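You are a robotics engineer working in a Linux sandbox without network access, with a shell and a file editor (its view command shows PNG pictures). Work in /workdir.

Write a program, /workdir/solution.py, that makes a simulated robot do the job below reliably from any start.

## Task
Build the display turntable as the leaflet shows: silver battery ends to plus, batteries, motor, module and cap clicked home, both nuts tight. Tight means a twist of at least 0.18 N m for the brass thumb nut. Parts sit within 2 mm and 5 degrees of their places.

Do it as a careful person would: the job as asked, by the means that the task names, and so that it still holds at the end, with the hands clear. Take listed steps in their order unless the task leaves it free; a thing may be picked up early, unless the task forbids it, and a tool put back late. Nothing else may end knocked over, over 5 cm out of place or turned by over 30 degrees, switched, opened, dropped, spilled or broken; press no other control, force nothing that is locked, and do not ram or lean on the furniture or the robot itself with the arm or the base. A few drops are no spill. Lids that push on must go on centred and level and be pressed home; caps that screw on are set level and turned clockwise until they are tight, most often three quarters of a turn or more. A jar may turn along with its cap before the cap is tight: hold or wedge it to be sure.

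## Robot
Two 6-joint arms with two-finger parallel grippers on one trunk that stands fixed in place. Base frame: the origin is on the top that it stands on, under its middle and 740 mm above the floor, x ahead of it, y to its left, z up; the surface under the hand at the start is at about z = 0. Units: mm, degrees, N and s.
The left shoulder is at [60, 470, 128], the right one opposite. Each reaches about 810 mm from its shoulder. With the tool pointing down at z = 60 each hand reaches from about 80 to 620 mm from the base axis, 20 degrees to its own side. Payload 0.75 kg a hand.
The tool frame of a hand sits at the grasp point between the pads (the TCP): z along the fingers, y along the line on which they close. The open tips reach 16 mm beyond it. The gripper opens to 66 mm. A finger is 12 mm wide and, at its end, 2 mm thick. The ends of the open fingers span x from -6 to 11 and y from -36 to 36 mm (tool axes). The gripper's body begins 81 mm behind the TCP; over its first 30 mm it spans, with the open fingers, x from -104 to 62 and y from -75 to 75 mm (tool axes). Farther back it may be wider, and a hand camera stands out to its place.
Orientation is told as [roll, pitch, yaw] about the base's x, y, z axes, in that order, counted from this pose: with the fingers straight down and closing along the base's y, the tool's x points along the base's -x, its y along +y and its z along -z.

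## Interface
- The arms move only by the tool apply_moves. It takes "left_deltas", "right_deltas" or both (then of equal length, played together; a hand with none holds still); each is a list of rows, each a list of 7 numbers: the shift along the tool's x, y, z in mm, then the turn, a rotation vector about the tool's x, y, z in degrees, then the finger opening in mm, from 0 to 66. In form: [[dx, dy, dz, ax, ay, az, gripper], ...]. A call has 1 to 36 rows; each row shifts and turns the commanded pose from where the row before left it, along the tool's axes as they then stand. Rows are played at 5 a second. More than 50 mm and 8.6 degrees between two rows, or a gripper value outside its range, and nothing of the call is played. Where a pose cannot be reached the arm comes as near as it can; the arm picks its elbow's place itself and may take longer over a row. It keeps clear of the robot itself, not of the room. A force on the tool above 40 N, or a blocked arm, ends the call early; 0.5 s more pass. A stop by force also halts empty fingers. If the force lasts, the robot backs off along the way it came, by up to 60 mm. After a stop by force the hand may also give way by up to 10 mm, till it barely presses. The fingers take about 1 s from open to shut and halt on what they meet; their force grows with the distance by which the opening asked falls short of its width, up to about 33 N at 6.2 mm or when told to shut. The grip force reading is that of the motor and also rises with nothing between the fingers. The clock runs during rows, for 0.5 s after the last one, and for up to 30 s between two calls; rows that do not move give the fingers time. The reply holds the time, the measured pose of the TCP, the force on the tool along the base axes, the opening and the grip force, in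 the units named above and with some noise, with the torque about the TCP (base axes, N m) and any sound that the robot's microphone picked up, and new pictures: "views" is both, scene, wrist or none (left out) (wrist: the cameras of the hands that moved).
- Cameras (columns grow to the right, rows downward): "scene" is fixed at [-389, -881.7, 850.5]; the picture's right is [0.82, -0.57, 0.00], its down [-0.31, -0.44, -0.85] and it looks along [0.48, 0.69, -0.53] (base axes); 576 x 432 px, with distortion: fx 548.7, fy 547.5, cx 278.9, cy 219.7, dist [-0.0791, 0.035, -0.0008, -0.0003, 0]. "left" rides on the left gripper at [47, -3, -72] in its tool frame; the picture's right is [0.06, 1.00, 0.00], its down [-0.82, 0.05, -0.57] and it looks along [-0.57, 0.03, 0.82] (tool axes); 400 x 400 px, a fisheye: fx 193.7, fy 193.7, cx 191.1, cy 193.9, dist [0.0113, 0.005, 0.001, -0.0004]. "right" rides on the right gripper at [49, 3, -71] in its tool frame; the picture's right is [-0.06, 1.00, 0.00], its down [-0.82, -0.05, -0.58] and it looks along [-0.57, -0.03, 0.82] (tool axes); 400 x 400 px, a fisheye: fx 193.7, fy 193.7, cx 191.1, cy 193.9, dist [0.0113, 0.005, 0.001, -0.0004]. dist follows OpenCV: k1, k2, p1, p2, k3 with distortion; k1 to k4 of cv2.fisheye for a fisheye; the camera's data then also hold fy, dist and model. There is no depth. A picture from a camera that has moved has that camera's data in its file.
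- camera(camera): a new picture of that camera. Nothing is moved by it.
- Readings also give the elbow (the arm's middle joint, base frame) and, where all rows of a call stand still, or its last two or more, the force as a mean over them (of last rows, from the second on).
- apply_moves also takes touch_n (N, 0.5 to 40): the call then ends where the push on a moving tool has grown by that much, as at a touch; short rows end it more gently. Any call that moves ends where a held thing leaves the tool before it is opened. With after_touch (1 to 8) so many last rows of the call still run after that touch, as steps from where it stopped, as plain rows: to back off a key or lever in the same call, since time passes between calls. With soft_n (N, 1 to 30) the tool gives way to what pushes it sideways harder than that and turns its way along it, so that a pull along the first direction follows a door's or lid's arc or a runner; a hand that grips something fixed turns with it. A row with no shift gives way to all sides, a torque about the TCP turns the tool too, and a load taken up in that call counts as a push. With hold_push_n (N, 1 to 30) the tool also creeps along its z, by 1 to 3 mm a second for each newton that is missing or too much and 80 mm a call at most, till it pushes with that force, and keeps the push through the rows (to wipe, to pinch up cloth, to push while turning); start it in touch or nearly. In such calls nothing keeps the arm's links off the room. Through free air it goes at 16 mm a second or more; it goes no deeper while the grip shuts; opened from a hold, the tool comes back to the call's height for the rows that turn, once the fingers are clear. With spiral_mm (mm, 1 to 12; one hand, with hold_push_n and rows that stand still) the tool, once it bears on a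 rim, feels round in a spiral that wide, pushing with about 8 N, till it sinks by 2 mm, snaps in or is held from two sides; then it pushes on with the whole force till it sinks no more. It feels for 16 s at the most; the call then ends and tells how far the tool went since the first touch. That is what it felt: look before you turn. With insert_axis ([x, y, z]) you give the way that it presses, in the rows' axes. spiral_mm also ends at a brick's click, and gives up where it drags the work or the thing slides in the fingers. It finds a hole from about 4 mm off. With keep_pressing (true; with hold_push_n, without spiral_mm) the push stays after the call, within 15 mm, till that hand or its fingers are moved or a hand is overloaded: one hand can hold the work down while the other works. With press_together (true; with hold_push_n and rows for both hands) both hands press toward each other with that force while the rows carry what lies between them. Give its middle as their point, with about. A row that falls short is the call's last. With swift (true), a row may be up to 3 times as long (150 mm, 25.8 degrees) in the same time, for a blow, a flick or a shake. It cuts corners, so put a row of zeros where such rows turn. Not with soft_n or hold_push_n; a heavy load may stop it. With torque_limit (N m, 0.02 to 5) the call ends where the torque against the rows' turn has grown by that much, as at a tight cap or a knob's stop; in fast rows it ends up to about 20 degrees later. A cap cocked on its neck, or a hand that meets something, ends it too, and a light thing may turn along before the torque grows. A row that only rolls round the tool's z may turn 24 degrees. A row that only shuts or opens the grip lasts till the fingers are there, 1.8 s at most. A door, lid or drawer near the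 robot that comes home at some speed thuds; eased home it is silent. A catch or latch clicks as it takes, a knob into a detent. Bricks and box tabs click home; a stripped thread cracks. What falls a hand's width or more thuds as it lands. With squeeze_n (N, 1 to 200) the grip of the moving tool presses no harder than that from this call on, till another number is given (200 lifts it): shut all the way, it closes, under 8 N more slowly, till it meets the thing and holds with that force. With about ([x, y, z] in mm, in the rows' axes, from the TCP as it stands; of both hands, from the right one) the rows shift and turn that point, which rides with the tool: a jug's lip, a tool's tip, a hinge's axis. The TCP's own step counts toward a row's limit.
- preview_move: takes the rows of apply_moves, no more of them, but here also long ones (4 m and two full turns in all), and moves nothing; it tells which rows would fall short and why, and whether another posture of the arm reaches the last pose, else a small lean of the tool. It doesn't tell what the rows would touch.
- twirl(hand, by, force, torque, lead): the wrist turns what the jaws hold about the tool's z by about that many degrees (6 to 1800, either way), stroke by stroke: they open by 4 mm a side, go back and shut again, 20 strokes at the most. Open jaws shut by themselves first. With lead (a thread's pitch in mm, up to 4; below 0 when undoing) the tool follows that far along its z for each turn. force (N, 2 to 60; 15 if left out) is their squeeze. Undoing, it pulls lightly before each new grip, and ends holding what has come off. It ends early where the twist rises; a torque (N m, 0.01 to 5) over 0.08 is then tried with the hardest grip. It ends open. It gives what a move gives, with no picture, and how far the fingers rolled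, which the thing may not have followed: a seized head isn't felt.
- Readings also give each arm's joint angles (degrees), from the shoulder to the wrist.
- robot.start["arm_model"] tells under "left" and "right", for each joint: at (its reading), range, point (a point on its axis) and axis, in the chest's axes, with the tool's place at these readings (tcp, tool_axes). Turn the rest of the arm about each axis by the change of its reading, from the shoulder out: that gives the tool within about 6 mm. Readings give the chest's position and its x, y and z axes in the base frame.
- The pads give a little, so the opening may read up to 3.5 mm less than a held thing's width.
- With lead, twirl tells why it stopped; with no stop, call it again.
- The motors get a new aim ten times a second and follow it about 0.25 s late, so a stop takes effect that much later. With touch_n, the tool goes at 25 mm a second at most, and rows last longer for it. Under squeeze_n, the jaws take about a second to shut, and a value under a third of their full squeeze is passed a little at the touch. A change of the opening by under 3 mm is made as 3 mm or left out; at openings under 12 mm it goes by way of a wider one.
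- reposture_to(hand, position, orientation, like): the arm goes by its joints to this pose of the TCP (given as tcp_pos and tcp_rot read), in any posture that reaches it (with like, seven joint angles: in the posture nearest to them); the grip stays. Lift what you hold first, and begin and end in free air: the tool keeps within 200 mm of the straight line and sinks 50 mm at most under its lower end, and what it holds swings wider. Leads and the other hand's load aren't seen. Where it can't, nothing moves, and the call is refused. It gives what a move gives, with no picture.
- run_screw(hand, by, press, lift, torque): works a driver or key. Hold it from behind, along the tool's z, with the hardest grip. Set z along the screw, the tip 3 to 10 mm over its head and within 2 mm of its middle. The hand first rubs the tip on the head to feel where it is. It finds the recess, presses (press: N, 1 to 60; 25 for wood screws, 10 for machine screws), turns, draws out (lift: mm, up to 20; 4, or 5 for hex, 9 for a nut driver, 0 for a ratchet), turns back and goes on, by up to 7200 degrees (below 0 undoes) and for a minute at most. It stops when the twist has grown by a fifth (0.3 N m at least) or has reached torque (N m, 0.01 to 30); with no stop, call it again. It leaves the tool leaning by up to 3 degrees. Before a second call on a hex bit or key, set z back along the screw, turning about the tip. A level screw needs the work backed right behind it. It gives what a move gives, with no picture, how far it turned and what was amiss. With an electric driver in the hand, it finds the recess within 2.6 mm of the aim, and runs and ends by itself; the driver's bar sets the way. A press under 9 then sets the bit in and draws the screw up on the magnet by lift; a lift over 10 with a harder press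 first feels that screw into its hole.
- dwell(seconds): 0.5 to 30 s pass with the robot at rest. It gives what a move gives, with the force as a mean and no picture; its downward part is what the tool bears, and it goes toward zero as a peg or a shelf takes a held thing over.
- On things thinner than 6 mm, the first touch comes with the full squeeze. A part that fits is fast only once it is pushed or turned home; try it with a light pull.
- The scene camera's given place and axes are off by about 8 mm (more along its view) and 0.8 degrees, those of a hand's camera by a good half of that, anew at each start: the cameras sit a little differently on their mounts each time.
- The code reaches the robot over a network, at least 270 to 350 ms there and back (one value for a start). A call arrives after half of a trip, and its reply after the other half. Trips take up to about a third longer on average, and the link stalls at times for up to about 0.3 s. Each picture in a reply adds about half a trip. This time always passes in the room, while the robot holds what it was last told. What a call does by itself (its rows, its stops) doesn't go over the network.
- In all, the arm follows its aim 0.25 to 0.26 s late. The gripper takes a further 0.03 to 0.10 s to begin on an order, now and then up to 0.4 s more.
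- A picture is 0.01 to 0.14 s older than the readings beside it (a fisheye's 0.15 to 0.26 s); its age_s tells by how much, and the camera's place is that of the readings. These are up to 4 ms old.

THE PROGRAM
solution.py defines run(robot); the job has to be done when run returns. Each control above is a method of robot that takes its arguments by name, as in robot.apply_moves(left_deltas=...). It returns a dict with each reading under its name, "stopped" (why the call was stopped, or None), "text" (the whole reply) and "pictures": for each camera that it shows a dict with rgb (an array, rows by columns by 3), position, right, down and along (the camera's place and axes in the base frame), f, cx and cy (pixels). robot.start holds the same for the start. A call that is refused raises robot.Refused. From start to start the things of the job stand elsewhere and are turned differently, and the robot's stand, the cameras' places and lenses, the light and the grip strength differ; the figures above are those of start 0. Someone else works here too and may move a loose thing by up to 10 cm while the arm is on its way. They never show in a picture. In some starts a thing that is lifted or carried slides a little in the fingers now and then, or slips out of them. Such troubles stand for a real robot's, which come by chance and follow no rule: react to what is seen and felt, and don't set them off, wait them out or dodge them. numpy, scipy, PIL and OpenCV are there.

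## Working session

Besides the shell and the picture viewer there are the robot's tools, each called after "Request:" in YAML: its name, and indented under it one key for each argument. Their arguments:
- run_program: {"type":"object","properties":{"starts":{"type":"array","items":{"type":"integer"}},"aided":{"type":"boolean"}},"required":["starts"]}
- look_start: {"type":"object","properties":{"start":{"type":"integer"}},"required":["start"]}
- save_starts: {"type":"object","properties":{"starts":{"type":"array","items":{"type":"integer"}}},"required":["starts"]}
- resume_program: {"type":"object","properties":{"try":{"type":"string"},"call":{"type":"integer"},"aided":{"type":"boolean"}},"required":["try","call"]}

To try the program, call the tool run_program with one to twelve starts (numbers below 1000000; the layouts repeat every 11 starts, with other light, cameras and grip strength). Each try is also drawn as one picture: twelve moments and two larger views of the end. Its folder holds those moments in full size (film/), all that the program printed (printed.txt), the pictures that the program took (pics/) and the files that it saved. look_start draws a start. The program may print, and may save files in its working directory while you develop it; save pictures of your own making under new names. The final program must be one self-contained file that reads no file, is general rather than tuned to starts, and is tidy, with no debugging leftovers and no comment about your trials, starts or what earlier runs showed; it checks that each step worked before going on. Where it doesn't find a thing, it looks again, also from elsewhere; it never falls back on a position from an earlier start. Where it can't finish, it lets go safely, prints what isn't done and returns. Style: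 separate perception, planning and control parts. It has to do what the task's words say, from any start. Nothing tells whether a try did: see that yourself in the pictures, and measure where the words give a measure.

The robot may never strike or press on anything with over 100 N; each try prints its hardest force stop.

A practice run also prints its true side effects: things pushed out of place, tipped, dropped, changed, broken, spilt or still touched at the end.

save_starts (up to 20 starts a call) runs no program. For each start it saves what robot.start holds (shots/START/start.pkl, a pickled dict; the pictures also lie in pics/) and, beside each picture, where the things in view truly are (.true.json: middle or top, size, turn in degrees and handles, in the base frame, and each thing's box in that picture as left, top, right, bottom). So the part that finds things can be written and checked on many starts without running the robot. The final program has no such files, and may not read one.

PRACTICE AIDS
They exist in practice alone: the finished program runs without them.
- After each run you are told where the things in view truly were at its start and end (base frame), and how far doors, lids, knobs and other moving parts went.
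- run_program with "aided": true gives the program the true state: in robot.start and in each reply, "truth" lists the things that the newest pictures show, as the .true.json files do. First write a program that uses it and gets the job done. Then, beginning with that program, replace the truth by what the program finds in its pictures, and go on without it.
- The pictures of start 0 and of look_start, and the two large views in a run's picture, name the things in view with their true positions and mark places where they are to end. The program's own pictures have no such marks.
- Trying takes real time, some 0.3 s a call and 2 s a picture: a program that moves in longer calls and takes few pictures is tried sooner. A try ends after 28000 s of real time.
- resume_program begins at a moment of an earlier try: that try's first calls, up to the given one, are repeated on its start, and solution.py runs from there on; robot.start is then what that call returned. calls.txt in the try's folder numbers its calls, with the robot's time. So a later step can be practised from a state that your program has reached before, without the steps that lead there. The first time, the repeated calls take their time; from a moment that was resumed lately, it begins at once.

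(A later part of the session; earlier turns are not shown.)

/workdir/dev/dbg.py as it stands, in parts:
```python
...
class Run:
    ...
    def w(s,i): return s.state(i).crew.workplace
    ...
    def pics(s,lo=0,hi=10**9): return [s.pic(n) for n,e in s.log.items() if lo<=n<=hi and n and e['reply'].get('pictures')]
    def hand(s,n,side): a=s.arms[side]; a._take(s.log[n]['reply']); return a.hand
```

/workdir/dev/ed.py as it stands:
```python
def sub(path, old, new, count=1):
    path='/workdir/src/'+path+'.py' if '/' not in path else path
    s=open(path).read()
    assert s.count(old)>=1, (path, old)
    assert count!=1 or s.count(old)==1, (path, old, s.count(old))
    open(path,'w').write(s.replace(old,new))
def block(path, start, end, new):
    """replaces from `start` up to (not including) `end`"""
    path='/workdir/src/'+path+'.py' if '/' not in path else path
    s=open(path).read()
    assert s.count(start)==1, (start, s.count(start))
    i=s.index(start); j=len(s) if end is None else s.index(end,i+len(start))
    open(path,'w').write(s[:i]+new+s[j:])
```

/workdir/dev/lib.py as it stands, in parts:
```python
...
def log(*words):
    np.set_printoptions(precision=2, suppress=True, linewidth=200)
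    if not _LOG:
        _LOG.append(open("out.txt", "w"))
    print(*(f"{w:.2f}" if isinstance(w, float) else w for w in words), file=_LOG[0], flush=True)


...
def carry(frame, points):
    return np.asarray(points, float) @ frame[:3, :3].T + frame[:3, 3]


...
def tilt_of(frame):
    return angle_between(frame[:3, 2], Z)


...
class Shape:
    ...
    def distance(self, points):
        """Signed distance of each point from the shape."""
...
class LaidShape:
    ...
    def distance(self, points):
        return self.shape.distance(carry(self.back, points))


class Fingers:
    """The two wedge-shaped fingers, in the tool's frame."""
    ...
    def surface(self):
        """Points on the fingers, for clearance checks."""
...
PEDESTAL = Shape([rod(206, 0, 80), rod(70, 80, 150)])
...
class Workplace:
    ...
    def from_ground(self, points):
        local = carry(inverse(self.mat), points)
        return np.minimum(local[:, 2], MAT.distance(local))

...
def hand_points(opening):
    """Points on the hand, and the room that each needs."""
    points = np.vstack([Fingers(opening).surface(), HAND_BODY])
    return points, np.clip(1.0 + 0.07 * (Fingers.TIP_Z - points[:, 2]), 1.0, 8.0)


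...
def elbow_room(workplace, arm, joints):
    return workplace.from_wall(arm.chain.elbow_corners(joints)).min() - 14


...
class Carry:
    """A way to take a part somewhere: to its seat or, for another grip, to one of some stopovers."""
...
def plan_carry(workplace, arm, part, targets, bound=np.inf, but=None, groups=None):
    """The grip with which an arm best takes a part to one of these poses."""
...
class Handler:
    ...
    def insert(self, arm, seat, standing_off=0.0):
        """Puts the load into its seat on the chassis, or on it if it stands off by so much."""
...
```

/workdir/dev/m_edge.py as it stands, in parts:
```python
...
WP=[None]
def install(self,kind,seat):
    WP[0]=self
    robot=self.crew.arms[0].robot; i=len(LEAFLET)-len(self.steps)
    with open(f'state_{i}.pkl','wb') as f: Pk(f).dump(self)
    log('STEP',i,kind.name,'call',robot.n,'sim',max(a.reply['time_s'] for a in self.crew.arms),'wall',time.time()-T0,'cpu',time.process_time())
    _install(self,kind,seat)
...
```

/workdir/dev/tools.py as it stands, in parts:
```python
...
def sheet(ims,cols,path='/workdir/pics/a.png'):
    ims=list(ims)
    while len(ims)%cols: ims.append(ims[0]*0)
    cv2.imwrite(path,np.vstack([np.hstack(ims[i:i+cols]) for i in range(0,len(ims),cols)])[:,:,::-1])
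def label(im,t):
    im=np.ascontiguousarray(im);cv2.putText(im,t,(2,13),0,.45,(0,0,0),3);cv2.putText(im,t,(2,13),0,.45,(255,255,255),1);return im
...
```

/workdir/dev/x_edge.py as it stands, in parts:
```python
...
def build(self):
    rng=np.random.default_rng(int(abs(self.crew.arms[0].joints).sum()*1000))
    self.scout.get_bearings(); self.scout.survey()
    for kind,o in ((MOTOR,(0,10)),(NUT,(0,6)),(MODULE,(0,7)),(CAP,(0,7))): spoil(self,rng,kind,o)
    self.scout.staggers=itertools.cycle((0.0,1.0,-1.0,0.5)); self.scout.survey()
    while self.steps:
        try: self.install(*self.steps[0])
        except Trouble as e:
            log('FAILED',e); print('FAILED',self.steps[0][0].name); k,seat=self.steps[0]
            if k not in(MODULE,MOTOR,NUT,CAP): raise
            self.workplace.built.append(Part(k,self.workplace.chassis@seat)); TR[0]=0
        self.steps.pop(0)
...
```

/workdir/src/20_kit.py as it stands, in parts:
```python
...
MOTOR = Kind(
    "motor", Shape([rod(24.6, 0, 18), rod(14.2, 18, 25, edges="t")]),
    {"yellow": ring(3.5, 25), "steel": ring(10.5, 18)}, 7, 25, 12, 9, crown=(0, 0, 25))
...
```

```bash
cd /workdir; cat src/40_planning.py src/50_control.py
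```

```text
# =====================================================================================
# Planning
# =====================================================================================

PAD = Fingers.PAD
LEANS = (0, 7, -7, 14, -14, 21, -21, 28, -28, 36, -36, 45, -45, 55, -55)
HAND_BODY = np.array([(x, y, -78.0) for x in np.linspace(-104, 66, 11) for y in np.linspace(-75, 75, 9)]
                     + [(x, y, z) for x in (-104, 80) for y in (-75, 0, 75) for z in (-115, -170)]
                     + [(x, y, -62.0) for x in (35, 50, 65) for y in (-18, 0, 18)])
# Small turns of the hand about its pads, which a part follows as the jaws close.
SKEWS = [shift(*PAD) @ pose(turn((x, 0, z))) @ shift(*-PAD)
         for x, z in itertools.product((0, 15, -15), repeat=2)][1:]
RELAY_COST = 5.0


@lru_cache
def hand_points(opening):
    """Points on the hand, and the room that each needs."""
    points = np.vstack([Fingers(opening).surface(), HAND_BODY])
    return points, np.clip(1.0 + 0.07 * (Fingers.TIP_Z - points[:, 2]), 1.0, 8.0)


def hand_clearance(workplace, hand, opening, but=None):
    points, room = hand_points(round(opening))
    return float((workplace.distance(carry(hand, points), but) - room).min())


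def widest_opening(workplace, hand, width, margins, but=None):
    """A part's width with the first of these margins that leaves the fingers clear."""
    openings = [min(width + margin, 66) for margin in margins]
    return next((opening for opening in openings if hand_clearance(workplace, hand, opening, but) > 2.5),
                openings[-1])


def elbow_room(workplace, arm, joints):
    return workplace.from_wall(arm.chain.elbow_corners(joints)).min() - 14


def posture(workplace, arm, hand):
    """The joint angles for a pose, or None if it is out of reach or the elbow has no room."""
    joints = arm.solve(hand)
    return joints if joints is not None and elbow_room(workplace, arm, joints) > 0 else None


def outward(arm, point):
    return unit((point - arm.chain.shoulder) * (X + Y))


def roll_of(arm, hand):
    """How far a hand is turned from the arm's own direction."""
    return wrap(heading(np.cross(hand[:3, 1], Z)) - heading(outward(arm, hand[:3, 3])))


def aimed(arm, point, offset, roll, lean=(0, 0, 0)):
    """The pose of a hand that points down, rolled and leant, with a point at that offset from it."""
    rotation = turn(lean) @ turn(Z * (heading(outward(arm, point)) + roll)) @ POINTING_DOWN
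    return pose(rotation, point - rotation @ offset)


def swerve(workplace, point, berth):
    """The level step that takes a point so far from the robot's mast and pedestals, and the wall."""
    step = -max(berth + 40 - workplace.from_wall(point), 0) * Y
    for shape, frame in ROBOT_BODY:
        offset = (point - frame[:3, 3]) * (X + Y)
        step = step + max(berth + shape.skin[:, 0].max() - length(offset), 0) * unit(offset + 60 * X)
    return step


def rest_pose(arm):
    return pose(POINTING_DOWN, arm.chain.shoulder + (280, -30 * np.sign(arm.chain.shoulder[1]), 92))


def viewpoint(workplace, arm, point, offset, roll, lean=(0, 0, 0)):
    """A clear pose that is as near as can be to the aimed one, or None."""
    changes = itertools.product((0, 8, -8, 16, -16, 24, -24, 32, 40), (0, 30, -30), (0, 25, 50))
    for tip, swing, back in sorted(changes, key=lambda c: abs(c[0]) + 0.5 * abs(c[1]) + 0.6 * c[2]):
        hand = aimed(arm, point, offset + back * Z, roll + swing, lean + tip * np.cross(outward(arm, point), Z))
        if (arm.chain.stretch(hand) < 0.97 and hand_clearance(workplace, hand, 66) > 10
                and posture(workplace, arm, hand) is not None and not arm.meets_own_body(hand)):
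            return hand
    return None


def survey_points(workplace, stagger):
    """Points of the bench to look at, in rows across the mat, each with the roll of the hand.

    A staggered survey also looks back at the robot's feet, where things may have rolled.
    """
    points = []
    for row, y in enumerate(np.arange(-400, 560, 180) + 90 * stagger):
        xs = np.array([-170, -10, 140]) + 45 * stagger
        points += [(carry(workplace.mat, (x, y, BOARD_TOP)), 60 * stagger) for x in xs[::(-1) ** row]
                   if abs(y) > 130 or x < -80]
    for y in (60, 180, 300) if stagger else ():
        points = [(np.array([170.0, -y, 0]), 110), *points, (np.array([170.0, y, 0]), -110)]
    return points


def grip_of(kind, yaw, lean):
    """The hand's pose in a part's frame."""
    height = kind.tips + 7 * abs(np.sin(lean * RAD)) + (Fingers.TIP_Z - PAD[2]) * np.cos(lean * RAD)
    height += (0.4 * kind.height - height) * ramp(abs(lean), 100, 130)
    return spin(yaw) @ shift(0, 0, height) @ pitch(lean) @ pose(POINTING_DOWN) @ shift(*-PAD)


def way_out(part, grip):
    """The way up along the faces by which a part is gripped, for each mm of height."""
    normal = part.pose[:3, :3] @ part.kind.face(grip[:3, 1])
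    return (Z - normal[2] * normal) / (1 - normal[2] ** 2)


def strain(arm, hand):
    """A quick measure of how awkward a pose is for an arm."""
    stretch = arm.chain.stretch(moved(hand, 20 * Z))
    if stretch > 0.988:
        return np.inf
    roll = roll_of(arm, hand)
    return ((max(stretch - 0.89, 0) / 0.05) ** 2 + (angle_between(hand[:3, 2], -Z) / 16) ** 2
            + (roll / 150) ** 2 + (max(abs(roll) - 140, 0) / 15) ** 2)


def crowding(workplace, arm, hand, opening, but=None, slack=0.0):
    """A measure of how near the hand comes to other things; infinite if it cannot be there."""
    raised, clearance = moved(hand, 20 * Z), hand_clearance(workplace, hand, opening, but)
    joints = posture(workplace, arm, raised) if clearance > -slack else None
    if (joints is None or arm.solve(hand) is None
            or any(arm.meets_own_body(moved(hand, up * Z)) for up in (0, 22, 45))):
        return np.inf
    rooms = np.array([clearance / 2, hand_clearance(workplace, raised, opening, but) / 12,
                      elbow_room(workplace, arm, joints) / 25])
    mishaps = sum(abs(gap(hand, other)).max() < 12 for other in workplace.mishaps)
    return np.maximum(1 - rooms, 0) ** 2 @ (3, 6, 6) + 2 * mishaps


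def easiest(workplace, arm, hands, opening, but=None, slack=0.0):
    """The cost of the best of these poses of the hand, and that pose or None."""
    best = np.inf, None
    for cost, hand in sorted(((strain(arm, hand), hand) for hand in hands), key=lambda item: item[0]):
        if cost >= best[0]:
            break
        cost += crowding(workplace, arm, hand, opening, but, slack)
        if cost < best[0]:
            best = cost, hand
    return best


def turns_of(target, symmetry):
    return [target @ spin(k * 360 / symmetry) for k in range(symmetry)]


@dataclass
class Carry:
    """A way to take a part somewhere: to its seat or, for another grip, to one of some stopovers."""
    cost: float = np.inf
    grip: np.ndarray = None
    stopovers: list = None


def grip_groups(kind, symmetry):
    """Leans with their grips, in groups that a target with that symmetry does not tell apart."""
    yaws = np.arange(kind.grip_turns) * 360 / kind.grip_turns
    count = len(yaws) if kind.length else len(yaws) // symmetry
    return [(lean, [grip_of(kind, yaw, lean) for yaw in yaws[first::count]])
            for lean in LEANS for first in range(count)]


def plan_carry(workplace, arm, part, targets, bound=np.inf, but=None, groups=None):
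    """The grip with which an arm best takes a part to one of these poses."""
    kind, best, but = part.kind, Carry(bound), but or part
    options = []
    for lean, grips in groups or grip_groups(kind, len(targets)):
        takes, puts = [part.pose @ grip for grip in grips], [target @ grips[0] for target in targets]
        width, putting = kind.span(grips[0]), min(strain(arm, hand) for hand in puts)
        for skewed in (False, True) if len(grips) == 1 and not groups else (False,):
            hands = [takes[0] @ skew for skew in SKEWS] if skewed else takes
            oddness = (lean / 20) ** 2 + 2 * (width > kind.width) + 4 * skewed
            options.append((oddness + putting + min(strain(arm, hand) for hand in hands), oddness, width, hands, puts))
    for least, oddness, width, takes, puts in sorted(options, key=lambda option: option[0]):
        if least >= best.cost:
            break
        taking, hand = easiest(workplace, arm, takes, width + 9, but)
        if taking < best.cost:
            cost = oddness + taking + easiest(workplace, arm, puts, width + 6, but)[0]
            if cost < best.cost:
                best = Carry(cost, inverse(part.pose) @ hand)
    return best if best.grip is not None else Carry()


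def free_spots(workplace, part, arms):
    """Level places before the robot with room for a part; those that suit these arms come first."""
    radius, spots = max(part.kind.radius, 16), []
    for x, y in itertools.product(np.arange(115, 480, 12), np.arange(-300, 301, 15)):
        floors = workplace.floor((x, y, 0) + (radius + 6) * circle(16))
        spot = np.array([x, y, floors[0]])
        cost = sum(strain(arm, aimed(arm, spot, 20 * Z, 0)) for arm in arms) + (y / 400) ** 2
        if np.ptp(floors) == 0 and cost < np.inf and workplace.could_lie_at(spot + radius * X):
            room = workplace.room(spot + disc(radius) + 6 * Z, part).min()
            if room > 7:
                spots.append((cost + 3 * (1 - room / 40) ** 2 + (length(swerve(workplace, spot, 135)) / 55) ** 2, spot))
    chosen = []
    for _, spot in sorted(spots, key=lambda item: item[0]):
        if all(length(spot - other) > 30 for other in chosen):
            chosen.append(spot)
    return [shift(*spot) for spot in chosen]


def plan_righting(workplace, arm, part):
    """How a part that has tumbled is tipped onto its foot, or else laid where that can be done."""
    best, kind, spots = Carry(), part.kind, free_spots(workplace, part, [arm])[:3]
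    for yaw in np.arange(kind.grip_turns) * 360 / kind.grip_turns:
        x_up, y_up, z_up = (part.pose @ spin(yaw))[2, :3]
        if abs(y_up) > 0.3 or x_up > 0.3:
            continue
        tilt = heading((z_up, -x_up)) % 360
        groups = [(lean / 2, [grip_of(kind, yaw + side, wrap(sign * (lean - tilt)))])
                  for lean in LEANS for side, sign in ((0, 1), (180, -1))]
        for spot in spots:
            facing = spot @ spin(heading(-outward(arm, spot[:3, 3])))
            standing = [turned @ kind.tipped(26, yaw) for turned in turns_of(spot, 24)]
            lying, askew, inverted = (
                [facing @ spin(aside) @ kind.tipped(angle, yaw) for aside in asides] for angle, asides in (
                    (np.clip(tilt, 90, 102), (0, 30, -30)), (np.clip(tilt, 90, 102), (60, -60, 90, -90, 120, -120)),
                    (180, (0, 30, -30))))
            for detour, targets in zip(np.array([0, 3, 6, 10]) * RELAY_COST, (standing, lying, askew, inverted)):
                way = plan_carry(workplace, arm, part, targets, best.cost - detour, groups=groups)
                if way.grip is not None:
                    best = Carry(way.cost + detour, way.grip, targets)
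    return best


def plan_delivery(workplace, arm, arms, part, targets):
    """How an arm best starts a part on its way to one of these poses, straight or by way of a stopover."""
    if part.has_tumbled:
        return plan_righting(workplace, arm, part)
    best = plan_carry(workplace, arm, part, targets)
    for second in arms:
        for spot in free_spots(workplace, part, {arm, second})[:3] if best.cost > RELAY_COST + 1 else ():
            bound = best.cost - RELAY_COST
            last = plan_carry(workplace, second, Part(part.kind, spot), targets, bound, part)
            if last.cost < bound:
                stopovers = turns_of(spot, 24)
                first = plan_carry(workplace, arm, part, stopovers, bound - last.cost)
                if first.cost < np.inf:
                    best = Carry(first.cost + last.cost + RELAY_COST, first.grip, stopovers)
    return best


def within_reach(workplace, arm, hand):
    """That pose, or else one that the arm can take: nearer, farther from the shoulder, or less leant."""
    away = outward(arm, hand[:3, 3])
    for _ in range(60):
        joints = arm.solve(hand)
        if arm.chain.stretch(hand) > 0.985:
            hand = moved(hand, -4 * away)
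        elif joints is None and arm.chain.stretch(hand) > 0.6:
            hand = pose(turn_between(hand[:3, 2], hand[:3, 2] - 0.15 * Z) @ hand[:3, :3], hand[:3, 3])
        elif joints is None or elbow_room(workplace, arm, joints) < 8:
            hand = moved(hand, 8 * away)
        else:
            break
    return hand


def loaded_clearance(workplace, arm, hand, opening):
    """How clear of everything a hand and what it holds would be at that pose."""
    if arm.load is None:
        return hand_clearance(workplace, hand, opening)
    skin = carry(hand @ arm.held, arm.load.shape.skin)
    return min(hand_clearance(workplace, hand, arm.width), workplace.distance(skin).min())


def detours(workplace, arm, ends):
    """Lists of stops from one pose to another: ever higher, then also ever wider of the robot."""
    low, high = sorted(end[2, 3] for end in ends)
    for berth, height in itertools.product((0, 145, 200), np.arange(low, high + 170, 20)):
        legs = []
        for end in ends:
            up, aside = max(height - end[2, 3], 0) * Z, swerve(workplace, end[:3, 3], berth)
            steps = [up] * int(up[2] > 3) + [up + aside] * int(aside.any())
            legs.append([within_reach(workplace, arm, moved(end, step)) for step in steps])
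        yield legs[0] + legs[1][::-1] + [ends[1]]


def plan_travel(workplace, arm, goal, opening):
    """Joint angles along the first way to a pose that keeps the hand and its load clear.

    Away from its ends a way should have 22 mm of room. The share of that which it has is its ease.
    """
    ends = (arm.hand, goal)
    at_ends = min(loaded_clearance(workplace, arm, end, opening) for end in ends) - 1
    least, best = min(at_ends - 4, 0), (0.15, None)
    for way in filter(None, map(arm.route, detours(workplace, arm, ends))):
        ease = 1.0
        for joints in way:
            hand = arm.calibration.hand(joints)
            aside = min(length((hand - end)[:2, 3]) + length(gap(hand, end)[3:]) for end in ends)
            wanted, room = min(at_ends + 0.5 * aside, 22), loaded_clearance(workplace, arm, hand, opening)
            ease = min(ease, (room - least) / (wanted - least), 1.3 + elbow_room(workplace, arm, joints) / 8)
            if ease < best[0]:
                break
        if ease == 1:
            return way
        best = max(best, (ease, way), key=lambda item: item[0])
    log("  tight travel", 100 * best[0], ends[0][:3, 3], goal[:3, 3], min(elbow_room(workplace, arm, q) for q in best[1] or [arm.joints]), min(loaded_clearance(workplace, arm, arm.calibration.hand(q), opening) for q in best[1] or [arm.joints]), at_ends)
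    if best[1] is None:
        raise Trouble(f"the {arm.side} arm finds no clear way to {goal[:3, 3].round()}")
    return best[1]
# =====================================================================================
# Control
# =====================================================================================

class Arm:
    """One arm with its hand. Poses are true ones, as far as the calibration knows them.

    The joints are springs with friction: each stays put while the motor's aim is within a dead
    band. A turn of the aim also shakes the wrist a little, so the last of a way is made of shifts.
    """

    STIFFNESS = np.array([90.0, 250.0, 220.0, 45.0, 86.0, 20.0]) * RAD  # N m per degree
    BORNE = 5.5  # N: an upward force that is more than the joints' friction

    def __init__(self, robot, side):
        self.robot, self.side = robot, side
        self.chain = Chain(robot.start, side)
        self.heard = ""
        self._take(robot.start)
        self._forget_aim()
        self.load = self.held = None  # the kind of part in the hand, and its pose there
        self.opening = float(np.clip(self.width, 0, 66))
        mount = inverse(self.chain.forward(self.joints)) @ camera_pose(robot.start["pictures"][side])
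        self.calibration = Calibration(self.chain, mount)

    # ---- state

    @property
    def hand(self):
        return self.calibration.hand(self.joints)

    def _take(self, reply):
        side = self.side
        rotation = Rotation.from_euler("xyz", reply[side + "_tcp_rot"], degrees=True).as_matrix()
        coarse = np.array(reply[side + "_joint angles"], float)[JOINTS]
        tool = self.chain.base @ pose(rotation @ POINTING_DOWN, reply[side + "_tcp_pos"])
        self.joints = self.chain.refine(tool, coarse)
        self.width = reply[side + "_gripper_width"]
        self.force = np.array(reply.get(side + "_mean force") or reply[side + "_force"], float)
        self.torque = np.array(reply[side + "_torque"], float)
        self.heard += str(reply.get("heard") or "")
        self.reply = reply

    def _forget_aim(self):
        """After a stop the motors' aim is only known to be about where the arm is."""
        self.aim, self.knows_aim = self.chain.holding(self.joints), False

    def miss(self, goal, point):
        """The way from a point of the tool to where it would be at that pose."""
        return carry(goal, point) - carry(self.hand, point)

    @property
    def span(self):
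        """The load's width between the jaws."""
        return self.load.span(inverse(self.held))

    def has_lost_load(self):
        return self.load is not None and self.width < 0.5 * self.span

    def check_hold(self):
        if self.has_lost_load():
            raise Trouble(f"the {self.load.name} has slipped out")

    def picture(self):
        return Picture(self.reply["pictures"][self.side], self.joints, self.width, self.calibration)

    def solve(self, frame, seed=None):
        """The readings at which the hand truly is at that pose, or None if out of reach."""
        joints = self.chain.inverse(frame, None if seed is None else seed + self.calibration.zeros)
        if joints is None:
            return None
        joints = joints - self.calibration.zeros
        low, high = self.chain.limits.T
        return joints if ((joints > low + 3) & (joints < high - 3)).all() else None

    def jacobian(self, point):
        return self.chain.jacobian(self.joints + self.calibration.zeros, point)[0]

    # ---- calls to the robot

    def play(self, aims, opening=None, still=1, look=False):
        """Sends the motors' aim through these joint angles; returns a picture if asked to."""
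        self.opening = self.opening if opening is None else float(np.clip(opening, 0, 66))
        steps, here, frame = [], self.aim, self.chain.forward(self.aim)
        for aim in aims:
            whole = gap(frame, self.chain.forward(aim))
            count = int(max(length(whole[:3]) / 44, length(whole[3:]) / 7.8, abs(aim - here).max() / 7.8)) + 1
            for joints in np.linspace(here, aim, count + 1)[1:]:
                step = gap(frame, self.chain.forward(joints))
                steps.append(np.r_[step[:3].round(1), step[3:].round(2)])  # as the robot rounds them
                frame = frame @ nudge(steps[-1])
            here = aim
        self._send(steps + [np.zeros(6)] * still, self.chain.refine(frame, here), look)
        return self.picture() if look else None

    def roll(self, angle, rate=23.0, still=1, **options):
        """Turns the last joint alone, by at most `rate` degrees a row; clockwise is positive."""
        count = int(abs(angle) / rate) + 1
        stride = round(angle / count, 2)
        aim = self.chain.refine(self.chain.forward(self.aim) @ spin(count * stride),
                                self.aim + count * stride * self.chain.clockwise)
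        self._send([np.r_[0, 0, 0, stride * Z]] * count + [np.zeros(6)] * still, aim, **options)

    def _send(self, steps, aim, look=False, **options):
        rows = [[*map(float, step), self.opening] for step in steps]
        for first in range(0, len(rows), 36):
            views = "wrist" if look and first + 36 >= len(rows) else "none"
            self._take(self.robot.apply_moves(
                **{self.side + "_deltas": rows[first:first + 36]}, views=views, **options))
            if self.reply["stopped"] or "short" in self.reply["text"]:
                self._forget_aim()
                raise Stopped(f"the {self.side} arm stopped: {self.reply['stopped'] or 'out of reach'}")
        self.aim = aim

    def reposture(self, joints):
        """Goes to these joint angles in a way that leaves the motors' aim exactly known."""
        tool = inverse(self.chain.base) @ self.chain.forward(joints)
        angles = Rotation.from_matrix(tool[:3, :3] @ POINTING_DOWN).as_euler("xyz", degrees=True)
        self._take(self.robot.reposture_to(
            hand=self.side, position=tool[:3, 3].tolist(), orientation=angles.tolist(),
            like=np.insert(joints, 2, 0.0).tolist()))
        self.aim, self.knows_aim = np.array(joints), True

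    def meets_own_body(self, frame):
        """Asks the robot whether a pose close to the arm's pedestal is barred."""
        inward = (self.chain.shoulder - frame[:3, 3]) * (X + Y)
        joints = self.solve(moved(frame, 4 * unit(inward))) if length(inward) < 235 else None
        if joints is None:
            return False
        row = [*map(float, gap(self.chain.forward(self.aim), self.chain.forward(joints))), 66.0]
        return "no clear posture" in self.robot.preview_move(**{self.side + "_deltas": [row]})["text"]

    def set_opening(self, opening):
        self.play([], opening, still=2)

    def look(self):
        return self.play([], still=2, look=True)

    # ---- free moves

    def route(self, stops, stride=28.0):
        """Joint angles along a smooth way round the shoulder through these poses, or None."""
        way = [self.joints]
        for stop in stops:
            start, end = way[-1], self.solve(stop)
            if end is None:
                return None
            ends = [self.calibration.hand(q)[:3, 3] - self.chain.shoulder for q in (start, end)]
            polar = np.array([(length(v[:2]), heading(v) * RAD, v[2]) for v in ends])
            count = int(max(length(ends[1] - ends[0]) / stride, abs(end - start)[3:].max() / 6.5)) + 1
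            for even in np.arange(1, count + 1) / count:
                share = even - 0.6 * np.sin(2 * np.pi * even) / (2 * np.pi) * (count > 3)
                radius, bearing, height = polar[0] + share * (polar[1] - polar[0])
                blend = start + share * (end - start)
                position = self.chain.shoulder + (radius * np.cos(bearing), radius * np.sin(bearing), height)
                joints = self.solve(pose(self.calibration.hand(blend)[:3, :3], position), blend)
                way.append(blend if joints is None else joints)
        return way[1:]

    def follow(self, way, opening=None, look=False):
        return self.play([self.chain.holding(joints) for joints in way], opening, 3 if look else 1, look)

    def go(self, goal, opening=None, look=False, stride=28.0):
        way = self.route([goal], stride)
        if way is None:
            raise Trouble(f"the {self.side} arm cannot reach {goal[:3, 3].round()}")
        return self.follow(way, opening, look)

    def rise(self, height, look=False, way=Z):
        """Lifts the hand in a straight line, as far as the arm reaches."""
        start, zeros, joints, aims = self.hand, self.calibration.zeros, self.joints, []
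        for up in np.linspace(0, height, int(height / 8) + 2)[1:]:
            higher = moved(start, up * way)
            if self.chain.stretch(higher) > 0.993:
                break
            joints = self.chain.refine(higher, joints + zeros) - zeros
            aims.append(self.chain.holding(joints, joints - self.joints))
        return self.play(aims, still=3 if look else 1, look=look)

    # ---- fine moves

    def align(self, goal, point, onward=-Z):
        """Turns all joints so that the hand, and above all a point of it, comes to a pose close by.

        They are left ready to go on that way.
        """
        twist = turn_of(goal[:3, :3] @ self.hand[:3, :3].T)
        motion = np.linalg.solve(self.jacobian(point), np.r_[self.miss(goal, point), twist])
        ready = np.linalg.solve(self.jacobian(point), np.r_[10 * onward, 0, 0, 0]) * (0, 1, 1, 0, 0, 0)
        self.play([self.chain.holding(self.joints + motion, way) for way in (motion, motion, ready)])

    def glide(self, step, point):
        """Moves a point of the tool by a small step, without a turn of the aim.

        The waist's aim is taken across its dead band for that, or else to the middle of it.
        The straighter the arm is, the less of a step along it is made at once.
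        """
        swing, command = self.jacobian(point)[:3, 0], self.chain.forward(self.aim)
        lead = (command - self.chain.forward(self.joints))[:3, 3] @ unit(swing)
        aside, radial = step @ unit(swing), np.cross(unit(swing), Z)
        most = 12 * (1 - self.chain.stretch(command))
        step = step + radial * (np.clip(step @ radial, -most, most) - step @ radial)
        if abs(aside) < 0.25:
            slack = -lead - aside
        else:
            slack = np.sign(aside) * max(self.chain.WAIST_FRICTION * length(swing) - np.sign(aside) * lead, 0)
        self.play([self.chain.refine(moved(command, step + slack * unit(swing)), self.aim)])

    def descend(self, goal, point, height, steering=0.55, stride=2.5, way=Z):
        """Lets a point of the tool sink to some height over its place, unless something bears it.

        `steering` is the share of its error beside that way up that each step makes good.
        Returns the height that it is at.
        """
        miss, lag = self.miss(goal, point), 0.0
        while -miss[2] > height + 0.6 and "snap" not in self.heard:
            down = np.clip(-miss[2] - height, 1.2, stride)
            self.glide(steering * (miss - miss[2] * way) - down * way, point)
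            before, miss = miss, self.miss(goal, point)
            shortfall = 0.4 * down - (miss - before)[2]
            lag = max(lag + shortfall, 0)
            log("     glide", -miss, turn_of(self.hand[:3, :3] @ goal[:3, :3].T), self.force, lag, self.heard)
            if lag > 3.4 or (shortfall > 0 and self.force[2] > self.BORNE):
                break
        return -miss[2]

    def approach(self, goal, point, start, end, way=Z):
        """Lines the hand up at one height over a pose, and comes down to another."""
        self.heard = ""
        self.align(moved(goal, start * way), point)
        return self.descend(goal, point, end, way=way)

    def relax(self, opening=None):
        self.play([self.chain.holding(self.joints)], opening, still=1 if opening is None else 2)

    def bear_down(self, goal, point, force):
        """Has a point of the tool push straight down and give way sideways, turned as at that pose."""
        jacobian = self.jacobian(point)
        upright = np.linalg.solve(jacobian, np.r_[0, 0, 0, turn_of(goal[:3, :3] @ self.hand[:3, :3].T)])
        lead = jacobian[2] * -force / (1000 * RAD * self.STIFFNESS)
        sinking = np.linalg.solve(jacobian, np.r_[-Z, 0, 0, 0])
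        self.play([self.chain.holding(self.joints + upright, sinking) + lead])

    def push(self, goal, point, limit, lowest=-4.5):
        """Pushes down ever harder, till something clicks or it holds against that force.

        Returns the height of a point of the tool over its place; it is taken no lower than `lowest`.
        """
        force, stalled, height = 6.0, 0, -self.miss(goal, point)[2]
        while stalled < 2 and height > lowest and "snap" not in self.heard:
            self.bear_down(goal, point, force)
            before, height = height, -self.miss(goal, point)[2]
            log("     push", force, -self.miss(goal, point), turn_of(self.hand[:3, :3] @ goal[:3, :3].T), self.force, self.heard)
            if before - height < 1.0:
                stalled += force >= limit
                force = min(force + 5, limit)
        return height
```

```bash
cd /workdir; sed -n 343,400p runs/040_start56*/out.txt | grep -v SURVEY | cut -c1-200
```

```text
     push 21.00 [-1.88  0.98  0.6 ] [0.04 0.22 0.19] [ 2.1 -3.1 19.3] 
     push 21.00 [-1.75  1.13 -0.32] [-0.05  0.28  0.15] [ 3.3 -3.8 22.4] 
     push 26.00 [-2.53  1.19 -3.29] [0.09 0.3  0.27] [ 3.4 -4.9 23.5] 
     push 26.00 [-2.49  1.33 -3.37] [0.17 0.25 0.2 ] [ 1.6 -2.3 28.9] 
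     push 31.00 [-2.48  1.26 -3.59] [0.03 0.21 0.27] [ 2.5 -4.  39. ] 
     push 33.00 [-2.48  1.26 -3.69] [0.03 0.21 0.27] [ 0.5 -1.6 35.6] 
     push 33.00 [-2.54  1.22 -3.7 ] [-0.02  0.13  0.17] [ 1.3 -1.4 34.9] 
  chassis [-0.29 -0.36  0.04  0.13 -0.09  0.11] 0.67 927
  seated [-0.39  0.95  1.43  0.02 -4.28  0.  ] 0.61 0.95275104 194
     glide [ 0.5  -0.68 24.  ] [-0.07 -0.02 -0.08] [ 1.1 -1.5  2.5] 0 
     glide [ 0.09 -0.39 22.2 ] [-0.07 -0.01 -0.09] [ 1.1 -1.3  3.4] 0 
     glide [ 0.37 -0.54 18.18] [-0.16 -0.06 -0.01] [ 0.9 -1.1  3.5] 0 
     glide [-0.56  0.6  14.92] [ 0.01  0.04 -0.03] [ 1.6 -2.3  3.5] 0 
     glide [-0.46  0.63 13.67] [-0.17 -0.05 -0.04] [ 0.6 -1.7  1.9] 0 
     glide [-0.58  0.65 11.3 ] [-0.08  0.   -0.05] [ 1.2 -0.7  3.3] 0 
     glide [-0.29  0.24  9.79] [-0.08 -0.    0.05] [ 0.6 -1.1  1.5] 0 
     glide [-0.31  0.05  6.42] [0.   0.05 0.04] [ 0.8 -0.6  3.7] 0 
     glide [ 0.19 -0.31  4.87] [-0.18 -0.04  0.02] [ 1.2 -0.9  2.7] 0 
     glide [-0.01 -0.42  3.67] [-0.18 -0.04  0.02] [ 1.4 -0.6  8.5] 0 
     glide [-0.42 -1.48  3.71] [-0.4  -0.27 -0.09] [ 1.7 -3.2 10.7] 1.04 
     push 6.00 [-0.67 -3.06  3.45] [-0.66 -0.41 -0.29] [ 1.2 -2.1  6.5] 
     push 11.00 [-1.24 -2.43  3.15] [-0.27 -0.08 -0.28] [-1.7  2.  11.3] 
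     push 16.00 [-1.24 -2.53  3.05] [-0.27 -0.08 -0.28] [-1.2  1.9 16.9] 
     push 21.00 [-1.53 -2.83  2.85] [-0.27 -0.09 -0.28] [ 1.8 -3.  22.2] 
     push 26.00 [-1.55 -2.91  2.56] [-0.17 -0.27 -0.28] [-0.1  1.7 25.2] 
     push 31.00 [-1.55 -3.01  2.36] [-0.17 -0.28 -0.18] [-1.3  5.2 29.7] 
     push 33.00 [-1.35 -3.11  2.26] [-0.17 -0.28 -0.18] [-0.3  0.5 31. ] 
     push 33.00 [-1.49 -3.12  2.16] [-0.22 -0.18 -0.18] [-1.6  3.  29.8] 
  chassis [-0.08  0.17  0.05  0.13 -0.16 -0.04] 0.68 1094
  seated [-1.99 -0.53  2.9   1.65 -3.25  0.  ] 0.62 1.00 197
     glide [ 0.56 -0.11 23.52] [-0.15 -0.29 -0.05] [ 0.3 -0.8  2.4] 0 
     glide [ 0.45  0.08 20.82] [-0.15 -0.28 -0.06] [ 0.8 -0.7  3.5] 0 
     glide [ 0.12  0.59 17.54] [-0.07 -0.23 -0.07] [ 1.1 -2.1  2.9] 0 
     glide [ 0.22  0.55 15.71] [-0.16 -0.27 -0.08] [ 0.5 -2.1  3.1] 0 
     glide [ 0.11  0.17 13.73] [-0.07 -0.23 -0.09] [ 1.  -0.7  1.9] 0 
     glide [ 0.59 -0.14 10.23] [-0.08 -0.22 -0.1 ] [ 0.8 -0.9  2.2] 0 
     glide [ 0.39 -0.08  8.51] [-0.17 -0.26 -0.11] [ 1.5 -0.7  2.5] 0 
     glide [ 0.36 -0.07  5.83] [-0.08 -0.22 -0.02] [ 1.1 -0.9  1.9] 0 
     glide [ 0.16 -0.    4.41] [-0.17 -0.26 -0.03] [ 0.7 -1.8  2.2] 0 
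     glide [ 0.26 -0.01  4.11] [-0.17 -0.26 -0.03] [ 1.6 -1.   7. ] 0.70 
     push 6.00 [0.16 0.09 4.11] [-0.17 -0.26 -0.03] [-1.2  2.7  5.3] 
     push 11.00 [0.11 0.18 4.1 ] [-0.22 -0.17  0.06] [ 0.9 -0.9 11.4] 
     push 16.00 [0.11 0.21 3.92] [-0.13 -0.12 -0.04] [-1.8  1.2 15.2] 
     push 21.00 [0.2  0.1  3.42] [-0.13 -0.13  0.06] [ 0.1  0.4 21. ] 
     push 26.00 [0.2  0.1  3.22] [-0.13 -0.13  0.06] [ 3.5 -5.6 28. ] 
     push 31.00 [0.16 0.09 3.12] [-0.18 -0.03  0.06] [ 0.7 -0.3 29.5] 
     push 33.00 [0.16 0.09 3.02] [-0.18 -0.03  0.06] [-0.6 -0.2 32.4] 
     push 33.00 [0.06 0.09 2.92] [-0.18 -0.03  0.06] [-0.2  0.4 33. ] 
  chassis [-0.16 -0.02 -0.03  0.14 -0.15 -0.01] 0.68 1088
  seated [-2.73 -0.22  4.13  2.04 -2.21  0.  ] 0.61 1.00 200
     glide [ 1.08  0.69 22.51] [ 0.11 -0.15  0.07] [-0.1  1.8  2.6] 0 
     glide [ 1.   -0.14 22.59] [ 0.03 -0.2   0.07] [ 0.8 -0.9  3.2] 1.08 
     glide [ 0.21 -0.48 19.77] [-0.06 -0.25  0.05] [1.7 0.1 2.6] 0 
     glide [-0.22  0.63 17.39] [ 0.02 -0.19  0.04] [ 0.9 -0.6  3.7] 0 
     glide [ 0.18  0.19 14.66] [-0.07 -0.23  0.03] [ 0.5 -1.4  2.8] 0 
     glide [-0.    0.49 11.67] [-0.03 -0.32  0.02] [ 1.3 -1.7  3.5] 0 
     glide [-0.11  0.38  9.47] [-0.03 -0.32  0.01] [ 1.9 -0.6  2.7] 0 
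     glide [ 0.47 -0.2   6.19] [ 0.06 -0.27 -0.  ] [0.7 0.  2.5] 0 
```

```bash
cd /workdir; python3 - <<'EOF'
import sys; sys.path.insert(0,'dev')
from ed import *
sub('40_planning','''    best = plan_carry(workplace, arm, part, targets)
    for second in arms:''','''    would_wedge = part.kind is MOTOR and tilt_of(part.pose) > 15  # it has to be gripped dead upright
    best = Carry() if would_wedge else plan_carry(workplace, arm, part, targets)
    for second in arms:''')
sub('./dev/x_edge.py',"    rng=np.random","    WP[0]=self\n    rng=np.random")
EOF
for s in 56 57 62 63 64 66; do echo == $s; grep -E "^STEP|TROUBLE|FAILED|LOST|SLID|NOT SEATED|!!|Traceback|Error" runs/040_start$s*/out.txt | awk '/^STEP/{st=$2" "$3; next}{print st": "$0}' | grep -v "3 motor" | cut -c1-170; done
```

```text
== 56
:   !! 102 ['stopped in row 15 (left hand): the held thing left the tool; the commanded pose is now the measured one'] [200.96 361.41  59.01] 0.00
: LOST nut [200.96 361.41  59.01] [-153.92  251.57    0.  ]
4 white: NOT SEATED?
4 white: TROUBLE the white gear has not stayed in its seat
4 white: TROUBLE the white gear is not where it was seen
4 white: TROUBLE the white gear is not where it was seen
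4 white: TROUBLE the white gear is not where it was seen
4 white: TROUBLE the white gear is not where it was seen
4 white: TROUBLE the white gear is not where it was seen
4 white: TROUBLE the white gear is not where it was seen
4 white: FAILED the white gear is not where it was seen
== 57
9 nut:   !! 998 ['stopped in row 9 (left hand): the torque grew by the amount asked; the commanded pose is now the measured one'] [299.19  86.88  93.78] 24.20
10 nut:   !! 1115 ['stopped in row 8 (right hand): the torque grew by the amount asked; the commanded pose is now the measured one'] [413.21 -69.85  92.8 ] 24.40
15 cap: TROUBLE the cap is not where it was seen
== 62
2 module:   SLID [  0.35  -0.64  -0.45 -14.82  -0.03  -0.19]
9 nut:   !! 1118 ['stopped in row 8 (left hand): the torque grew by the amount asked; the commanded pose is now the measured one'] [299.87 185.25  93.78] 24.10
10 nut:   !! 1245 ['stopped in row 7 (left hand): the torque grew by the amount asked; the commanded pose is now the measured one'] [413.82  28.53  96.97] 24.10
15 cap: TROUBLE the cap has moved
15 cap: TROUBLE the cap has moved
== 63
9 nut:   !! 1469 ['stopped in row 8 (left hand): the torque grew by the amount asked; the commanded pose is now the measured one'] [297.82 188.36  94.75] 24.20
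10 nut:   !! 1593 ['stopped in row 9 (left hand): the torque grew by the amount asked; the commanded pose is now the measured one'] [414.21  32.94  91.59] 24.20
15 cap: TROUBLE the fingers do not get down to the cap
15 cap: TROUBLE the fingers missed the cap
== 64
8 top:   SLID [-0.1   0.04 -4.2  -0.    0.06  0.97]
8 top:   SLID [ 0.45  0.7  -0.04  3.51 -2.08  0.41]
9 nut:   !! 842 ['stopped in row 9 (left hand): the torque grew by the amount asked; the commanded pose is now the measured one'] [319.31 199.    94.19] 24.10
10 nut:   !! 964 ['stopped in row 10 (left hand): the torque grew by the amount asked; the commanded pose is now the measured one'] [438.61  45.98  94.65] 24.10
15 cap: TROUBLE the cap does not go into its place
== 66
0 battery: TROUBLE the battery has moved
0 battery: TROUBLE the battery is not where it was seen
1 battery:   !! 287 ['stopped in row 2 (left hand): the force on the tool passed its limit at 40 N (the readings are from after the stop); the commanded pose is now the m
1 battery: TROUBLE the left arm stopped: stopped in row 2 (left hand): the force on the tool passed its limit at 40 N (the readings are from after the stop); the commande
9 nut:   !! 1203 ['stopped in row 8 (left hand): the torque grew by the amount asked; the commanded pose is now the measured one'] [249.49 187.25  93.47] 24.10
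10 nut:   !! 1326 ['stopped in row 9 (left hand): the torque grew by the amount asked; the commanded pose is now the measured one'] [365.45  31.5   94.4 ] 24.90
```

```bash
cd /workdir; sed -n 78,112p runs/040_start66*/out.txt | cut -c1-260; grep -n "hardest\|side effect\|leant" -r runs/040_start66*/*.txt | head; ls runs/040_start66
```

```text
  inspect left [('battery', [204.0, 522.1, -0.9], 1, np.float64(0.66))]
PLAN battery left 25.06 (28.0, 49.5) (array([115., 165.,   0.]), 0.0)
  track [-0.11 -0.07  0.03 -0.    0.02 -0.05] 0.62 0.62 106
     glide [-0.33  0.53 13.62] [ 0.17 -0.02  0.  ] [2.  0.3 3.7] 0 
     glide [ 0.1   0.41 10.54] [ 0.17 -0.02  0.31] [1.4 0.4 2.6] 0 
     glide [0.06 0.52 7.56] [ 0.17 -0.02  0.01] [1.2 0.4 3. ] 0 
     glide [-0.74 -0.3   5.39] [0.08 0.02 0.01] [ 0.6 -0.1  3.1] 0 
     glide [-0.02 -0.02  2.71] [0.08 0.02 0.22] [1.4 0.8 2.9] 0 
     glide [0.09 0.09 0.71] [ 0.13 -0.1   0.06] [0.2 0.7 6.7] 0 
     glide [0.55 0.15 0.04] [-0.04 -0.23  0.25] [-0.6  1.5  9.7] 0 
  !! 287 ['stopped in row 2 (left hand): the force on the tool passed its limit at 40 N (the readings are from after the stop); the commanded pose is now the measured one'] [206.   528.83  20.  ] 58.00
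TROUBLE the left arm stopped: stopped in row 2 (left hand): the force on the tool passed its limit at 40 N (the readings are from after the stop); the commanded pose is now the measured one
  inspect left [('battery', [203.6, 522.2, -0.3], 0, np.float64(0.66))]
PLAN battery left 25.72 (27.0, 49.5) (array([115., 165.,   0.]), 0.0)
  track [ 0.24 -0.12  0.01 -0.    0.02  0.41] 0.63 0.63 106
     glide [ 0.44  0.57 13.27] [0.44 0.01 0.11] [1.6 0.1 3. ] 0 
     glide [-0.15  0.16 11.09] [0.44 0.01 0.11] [-0.1  0.1  2.9] 0 
     glide [0.25 0.27 7.69] [ 0.53 -0.03  0.12] [0.2 1.8 4. ] 0 
     glide [0.02 0.25 5.42] [ 0.44  0.01 -0.08] [1.9 0.6 3.4] 0 
     glide [-0.29  0.45  3.24] [ 0.44  0.01 -0.18] [2.  0.1 3.6] 0 
     glide [0.48 0.41 0.07] [ 0.36 -0.15  0.12] [0.4 2.5 7.5] 0 
  track [-0.09  0.11 -0.1   0.    0.04  0.09] 0.71 0.71 106
  miss [0.47 0.6  0.35] [0.43 2.27 6.85]
  closed 49.60 [0.03 0.36 5.48]
  inhand [ 0.04  1.26  0.12  5.88 -0.31  0.41] 0.28 0.31
    pic 399 held [-1.7   0.32 21.83] tilt 1.18 w 49.60 [([121.0, 161.0, 38.0], 6)] 
     glide [-0.13  1.26 16.35] [0.11 0.04 0.05] [-0.6  1.9  2.1] 0 
     glide [-0.14  1.09 13.97] [0.21 0.06 0.05] [-0.8  2.9  0.8] 0 
     glide [-0.03  0.17 11.16] [0.11 0.04 0.05] [0.7 2.9 2.2] 0 
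     glide [ 0.26 -0.2   8.09] [0.21 0.06 0.06] [0.1 1.7 2.2] 0 
     glide [ 0.57 -0.86  5.76] [0.01 0.01 0.06] [-0.6 -0.6  1.8] 0 
     glide [ 0.57 -1.15  3.96] [0.01 0.01 0.06] [-0.6  0.6  2.7] 0 
     glide [ 0.02 -0.96  2.52] [-0.19 -0.05  0.  ] [ 0.4 -1.6  2.1] 0 
     glide [ 0.02 -1.06  2.12] [-0.19 -0.05  0.  ] [ 0.3 -0.1  6.7] 0.40 
  inspect left [('battery', [116.0, 161.8, -0.8], 0, np.float64(0.63)), ('module', [151.9, 119.6, 5.9], 23, np.float64(0.62)), ('nut', [178.6, 186.2, 8.7], 0, np.float64(0.77))]
calls.txt
film
film.png
log.pkl
out.txt
pics
printed.txt
solution.py
state_0.pkl
state_1.pkl
state_10.pkl
state_11.pkl
state_12.pkl
state_13.pkl
state_14.pkl
state_15.pkl
state_2.pkl
state_3.pkl
state_4.pkl
state_5.pkl
state_6.pkl
state_7.pkl
state_8.pkl
state_9.pkl
```

```bash
cd /workdir; for r in 038_start33 039_start44 039_start55; do echo == $r; awk '/^STEP 1 /{f=1} /^STEP 2 /{f=0} f' runs/$r/out.txt | grep -v "glide\|push" | head -14 | cut -c1-220; done
```

```text
== 038_start33
STEP 1 battery call 129 sim 312.70 wall 192.59 cpu 31.07
  inspect left [('battery', [204.4, 522.3, -0.7], 1, np.float64(0.71))]
PLAN battery left 24.55 (28.0, 49.5) (array([115., 165.,   0.]), 0.0)
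  track [ 0.06  0.12  0.07 -0.    0.   -0.1 ] 0.66 0.66 106
  track [-0.24  0.03 -0.05 -0.    0.15 -0.01] 0.76 0.76 106
  miss [0.41 0.49 0.23] [-0.23  1.18  4.83]
  !! 224 ['stopped in row 2 (left hand): the force on the tool passed its limit at 40 N (the readings are from after the stop); the commanded pose is now the measured one'] [206.22 529.01  19.93] 49.70
TROUBLE the left arm stopped: stopped in row 2 (left hand): the force on the tool passed its limit at 40 N (the readings are from after the stop); the commanded pose is now the measured one
  inspect left [('battery', [206.9, 520.9, 0.1], 0, np.float64(0.67))]
PLAN battery left 25.41 (27.0, 49.5) (array([115., 165.,   0.]), 0.0)
  track [ 0.05  0.2  -0.01  0.   -0.03 -0.54] 0.63 0.63 106
  track [-0.33  0.12 -0.15 -0.    0.09  0.83] 0.75 0.75 106
  miss [0.03 0.04 0.39] [-1.15 -0.46  9.38]
  closed 49.90 [-0.42  1.39  5.55]
== 039_start44
STEP 1 battery call 102 sim 275.60 wall 208.56 cpu 32.82
  inspect left [('battery', [203.9, 522.2, -0.7], 0, np.float64(0.61))]
PLAN battery left 24.06 (28.0, 49.5) (array([115., 165.,   0.]), 0.0)
  track [-0.02 -0.61  0.07 -0.   -0.01 -3.2 ] 0.60 0.60 106
  track [-0.35  0.44 -0.11  0.    0.14  3.14] 0.73 0.73 106
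  miss [-0.79  0.14  1.01] [-0.39  2.63 13.4 ]
  closed 12.90 [ 1.16 -0.44  4.75]
TROUBLE the fingers missed the battery
  inspect left [('battery', [218.6, 539.9, 0.0], 0, np.float64(0.59))]
PLAN battery left 2.45 (14.0, 14) None
  track [-0.52  0.19 -0.15  0.    0.09 -0.09] 0.66 0.66 119
  track [ 0.27  0.01 -0.23  0.   -0.02  0.04] 0.66 0.66 119
  miss [0.11 0.01 0.57] [1.05 0.05 3.22]
  closed 12.90 [0.48 0.49 4.13]
== 039_start55
STEP 1 battery call 111 sim 290.20 wall 211.30 cpu 29.25
  inspect left [('battery', [204.0, 522.2, -1.3], 0, np.float64(0.66)), ('nut', [236.3, 410.7, 9.0], 0, np.float64(0.72))]
PLAN battery left 24.80 (36.0, 49.5) (array([115., 225.,   0.]), 0.0)
  tight travel 93.50 [214.46 514.36  70.57] [205.8  530.29  63.43] 243.53 13.18 12.18
  track [-0.23 -0.47  0.11  0.    0.03  0.75] 0.60 0.60 107
  track [-0.05  0.19  0.02  0.   -0.08  0.2 ] 0.66 0.66 106
  miss [0.1  0.12 0.2 ] [0.71 0.51 3.61]
  closed 48.80 [3.17 3.59 2.45]
  tight travel 93.64 [206.8  531.62  48.34] [116.47 216.89  46.06] 185.19 14.34 13.71
  inhand [-0.02  0.49 -0.37  3.44 -0.12 -0.22] 0.70 0.71
    pic 236 held [-5.11  0.65 21.07] tilt 1.10 w 48.80 [([121.0, 221.0, 39.0], 1)] 
  inspect left [('battery', [115.0, 224.7, -1.3], 0, np.float64(0.63)), ('module', [156.1, 118.1, 6.4], 28, np.float64(0.61)), ('nut', [178.3, 186.8, 9.0], 0, np.float64(0.76))]
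PLAN battery left 2.72 (14.0, 14) None
  track [ 0.1  -0.07  0.02  0.    0.03 -0.01] 0.63 0.63 106
```

```bash
cd /workdir/dev; cat > t205.py <<'EOF'
from dbg import *
ims=[]
for run,n in (('040_start66',287),('038_start33',224)):
    R=Run(run,n-12,n+3); w=R.w(1)
    for k in range(n-4,n+3):
        e=R.log[k]; r=e['reply']; h=R.hand(k,'left'); a=R.arms['left']
        pts=carry(h,Fingers(r['left_gripper_width']).surface())
        allp,room=hand_points(round(r['left_gripper_width'])); P=carry(h,allp)
        print(k,e['name'],len(e['args'].get('left_deltas',[])),h[:3,3],'F',r['left_force'],r['left_torque'],'w',r['left_gripper_width'],'q',r['left_joint angles'],'gr %.1f'%w.from_ground(pts).min(),'ped %.1f'%PEDESTAL.distance(P-(60,470,0)).min(),'elb %.0f'%elbow_room(w,a,a.joints))
    print(R.log[n]['reply']['text'][:300]); print([l for l in R.log[n]['reply']['text'].splitlines() if 'stops' in l or 'leant' in l])
    ims+=[label(p.rgb.copy(),str(p.n)) for p in R.pics(n-12,n+3)[-2:]]
sheet(ims,4)
EOF
python3 t205.py; cat ../runs/040_start66/printed.txt | tail -8
```

```text
283 apply_moves 2 [204.77 528.46  24.86] F [0.6, -0.1, 3.1] [-0.04, 0.16, 0.0] w 58.0 q [-42.8, -5.5, 0.0, 145.6, 17.7, 63.2, 11.7] gr 3.7 ped 16.1 elb 239
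284 apply_moves 2 [205.47 528.75  22.18] F [1.4, 0.8, 2.9] [-0.07, 0.12, 0.01] w 58.0 q [-42.8, -4.9, 0.0, 145.7, 18.0, 62.5, 11.6] gr 1.8 ped 16.6 elb 236
285 apply_moves 2 [205.57 528.84  20.19] F [0.2, 0.7, 6.7] [-0.06, -0.11, 0.06] w 58.0 q [-42.8, -4.5, 0.0, 145.8, 18.1, 62.0, 11.2] gr -0.3 ped 16.7 elb 235
286 apply_moves 2 [205.98 528.94  19.5 ] F [-0.6, 1.5, 9.7] [-0.22, -0.2, 0.0] w 58.0 q [-42.9, -4.3, 0.0, 145.8, 18.3, 61.8, 11.0] gr -1.0 ped 16.9 elb 234
287 apply_moves 2 [206.   528.83  20.  ] F [0.7, 1.7, 1.5] [0.01, -0.23, 0.05] w 58.0 q [-43.1, -4.3, 0.0, 145.8, 18.4, 62.0, 10.8] gr -0.6 ped 16.9 elb 234
Trying again: no motor is to be seen.
Trying again: no motor is to be seen.
Trying again: no motor is to be seen.
Trying again: no motor is to be seen.
Trying again: no motor is to be seen.
Trying again: the motor is not where it was seen.
Trying again: no motor is to be seen.
FAILED motorTraceback (most recent call last):
  File "/workdir/dev/t205.py", line 6, in <module>
    e=R.log[k]; r=e['reply']; h=R.hand(k,'left'); a=R.arms['left']
                                ~~~~~~^^^^^^^^^^
  File "/workdir/dev/dbg.py", line 24, in hand
    def hand(s,n,side): a=s.arms[side]; a._take(s.log[n]['reply']); return a.hand
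                                        ~~~~~~~^^^^^^^^^^^^^^^^^^^
  File "/workdir/dev/lib.py", line 1775, in _take
    rotation = Rotation.from_euler("xyz", reply[side + "_tcp_rot"], degrees=True).as_matrix()
                                          ~~~~~^^^^^^^^^^^^^^^^^^^
KeyError: 'left_tcp_rot'
```

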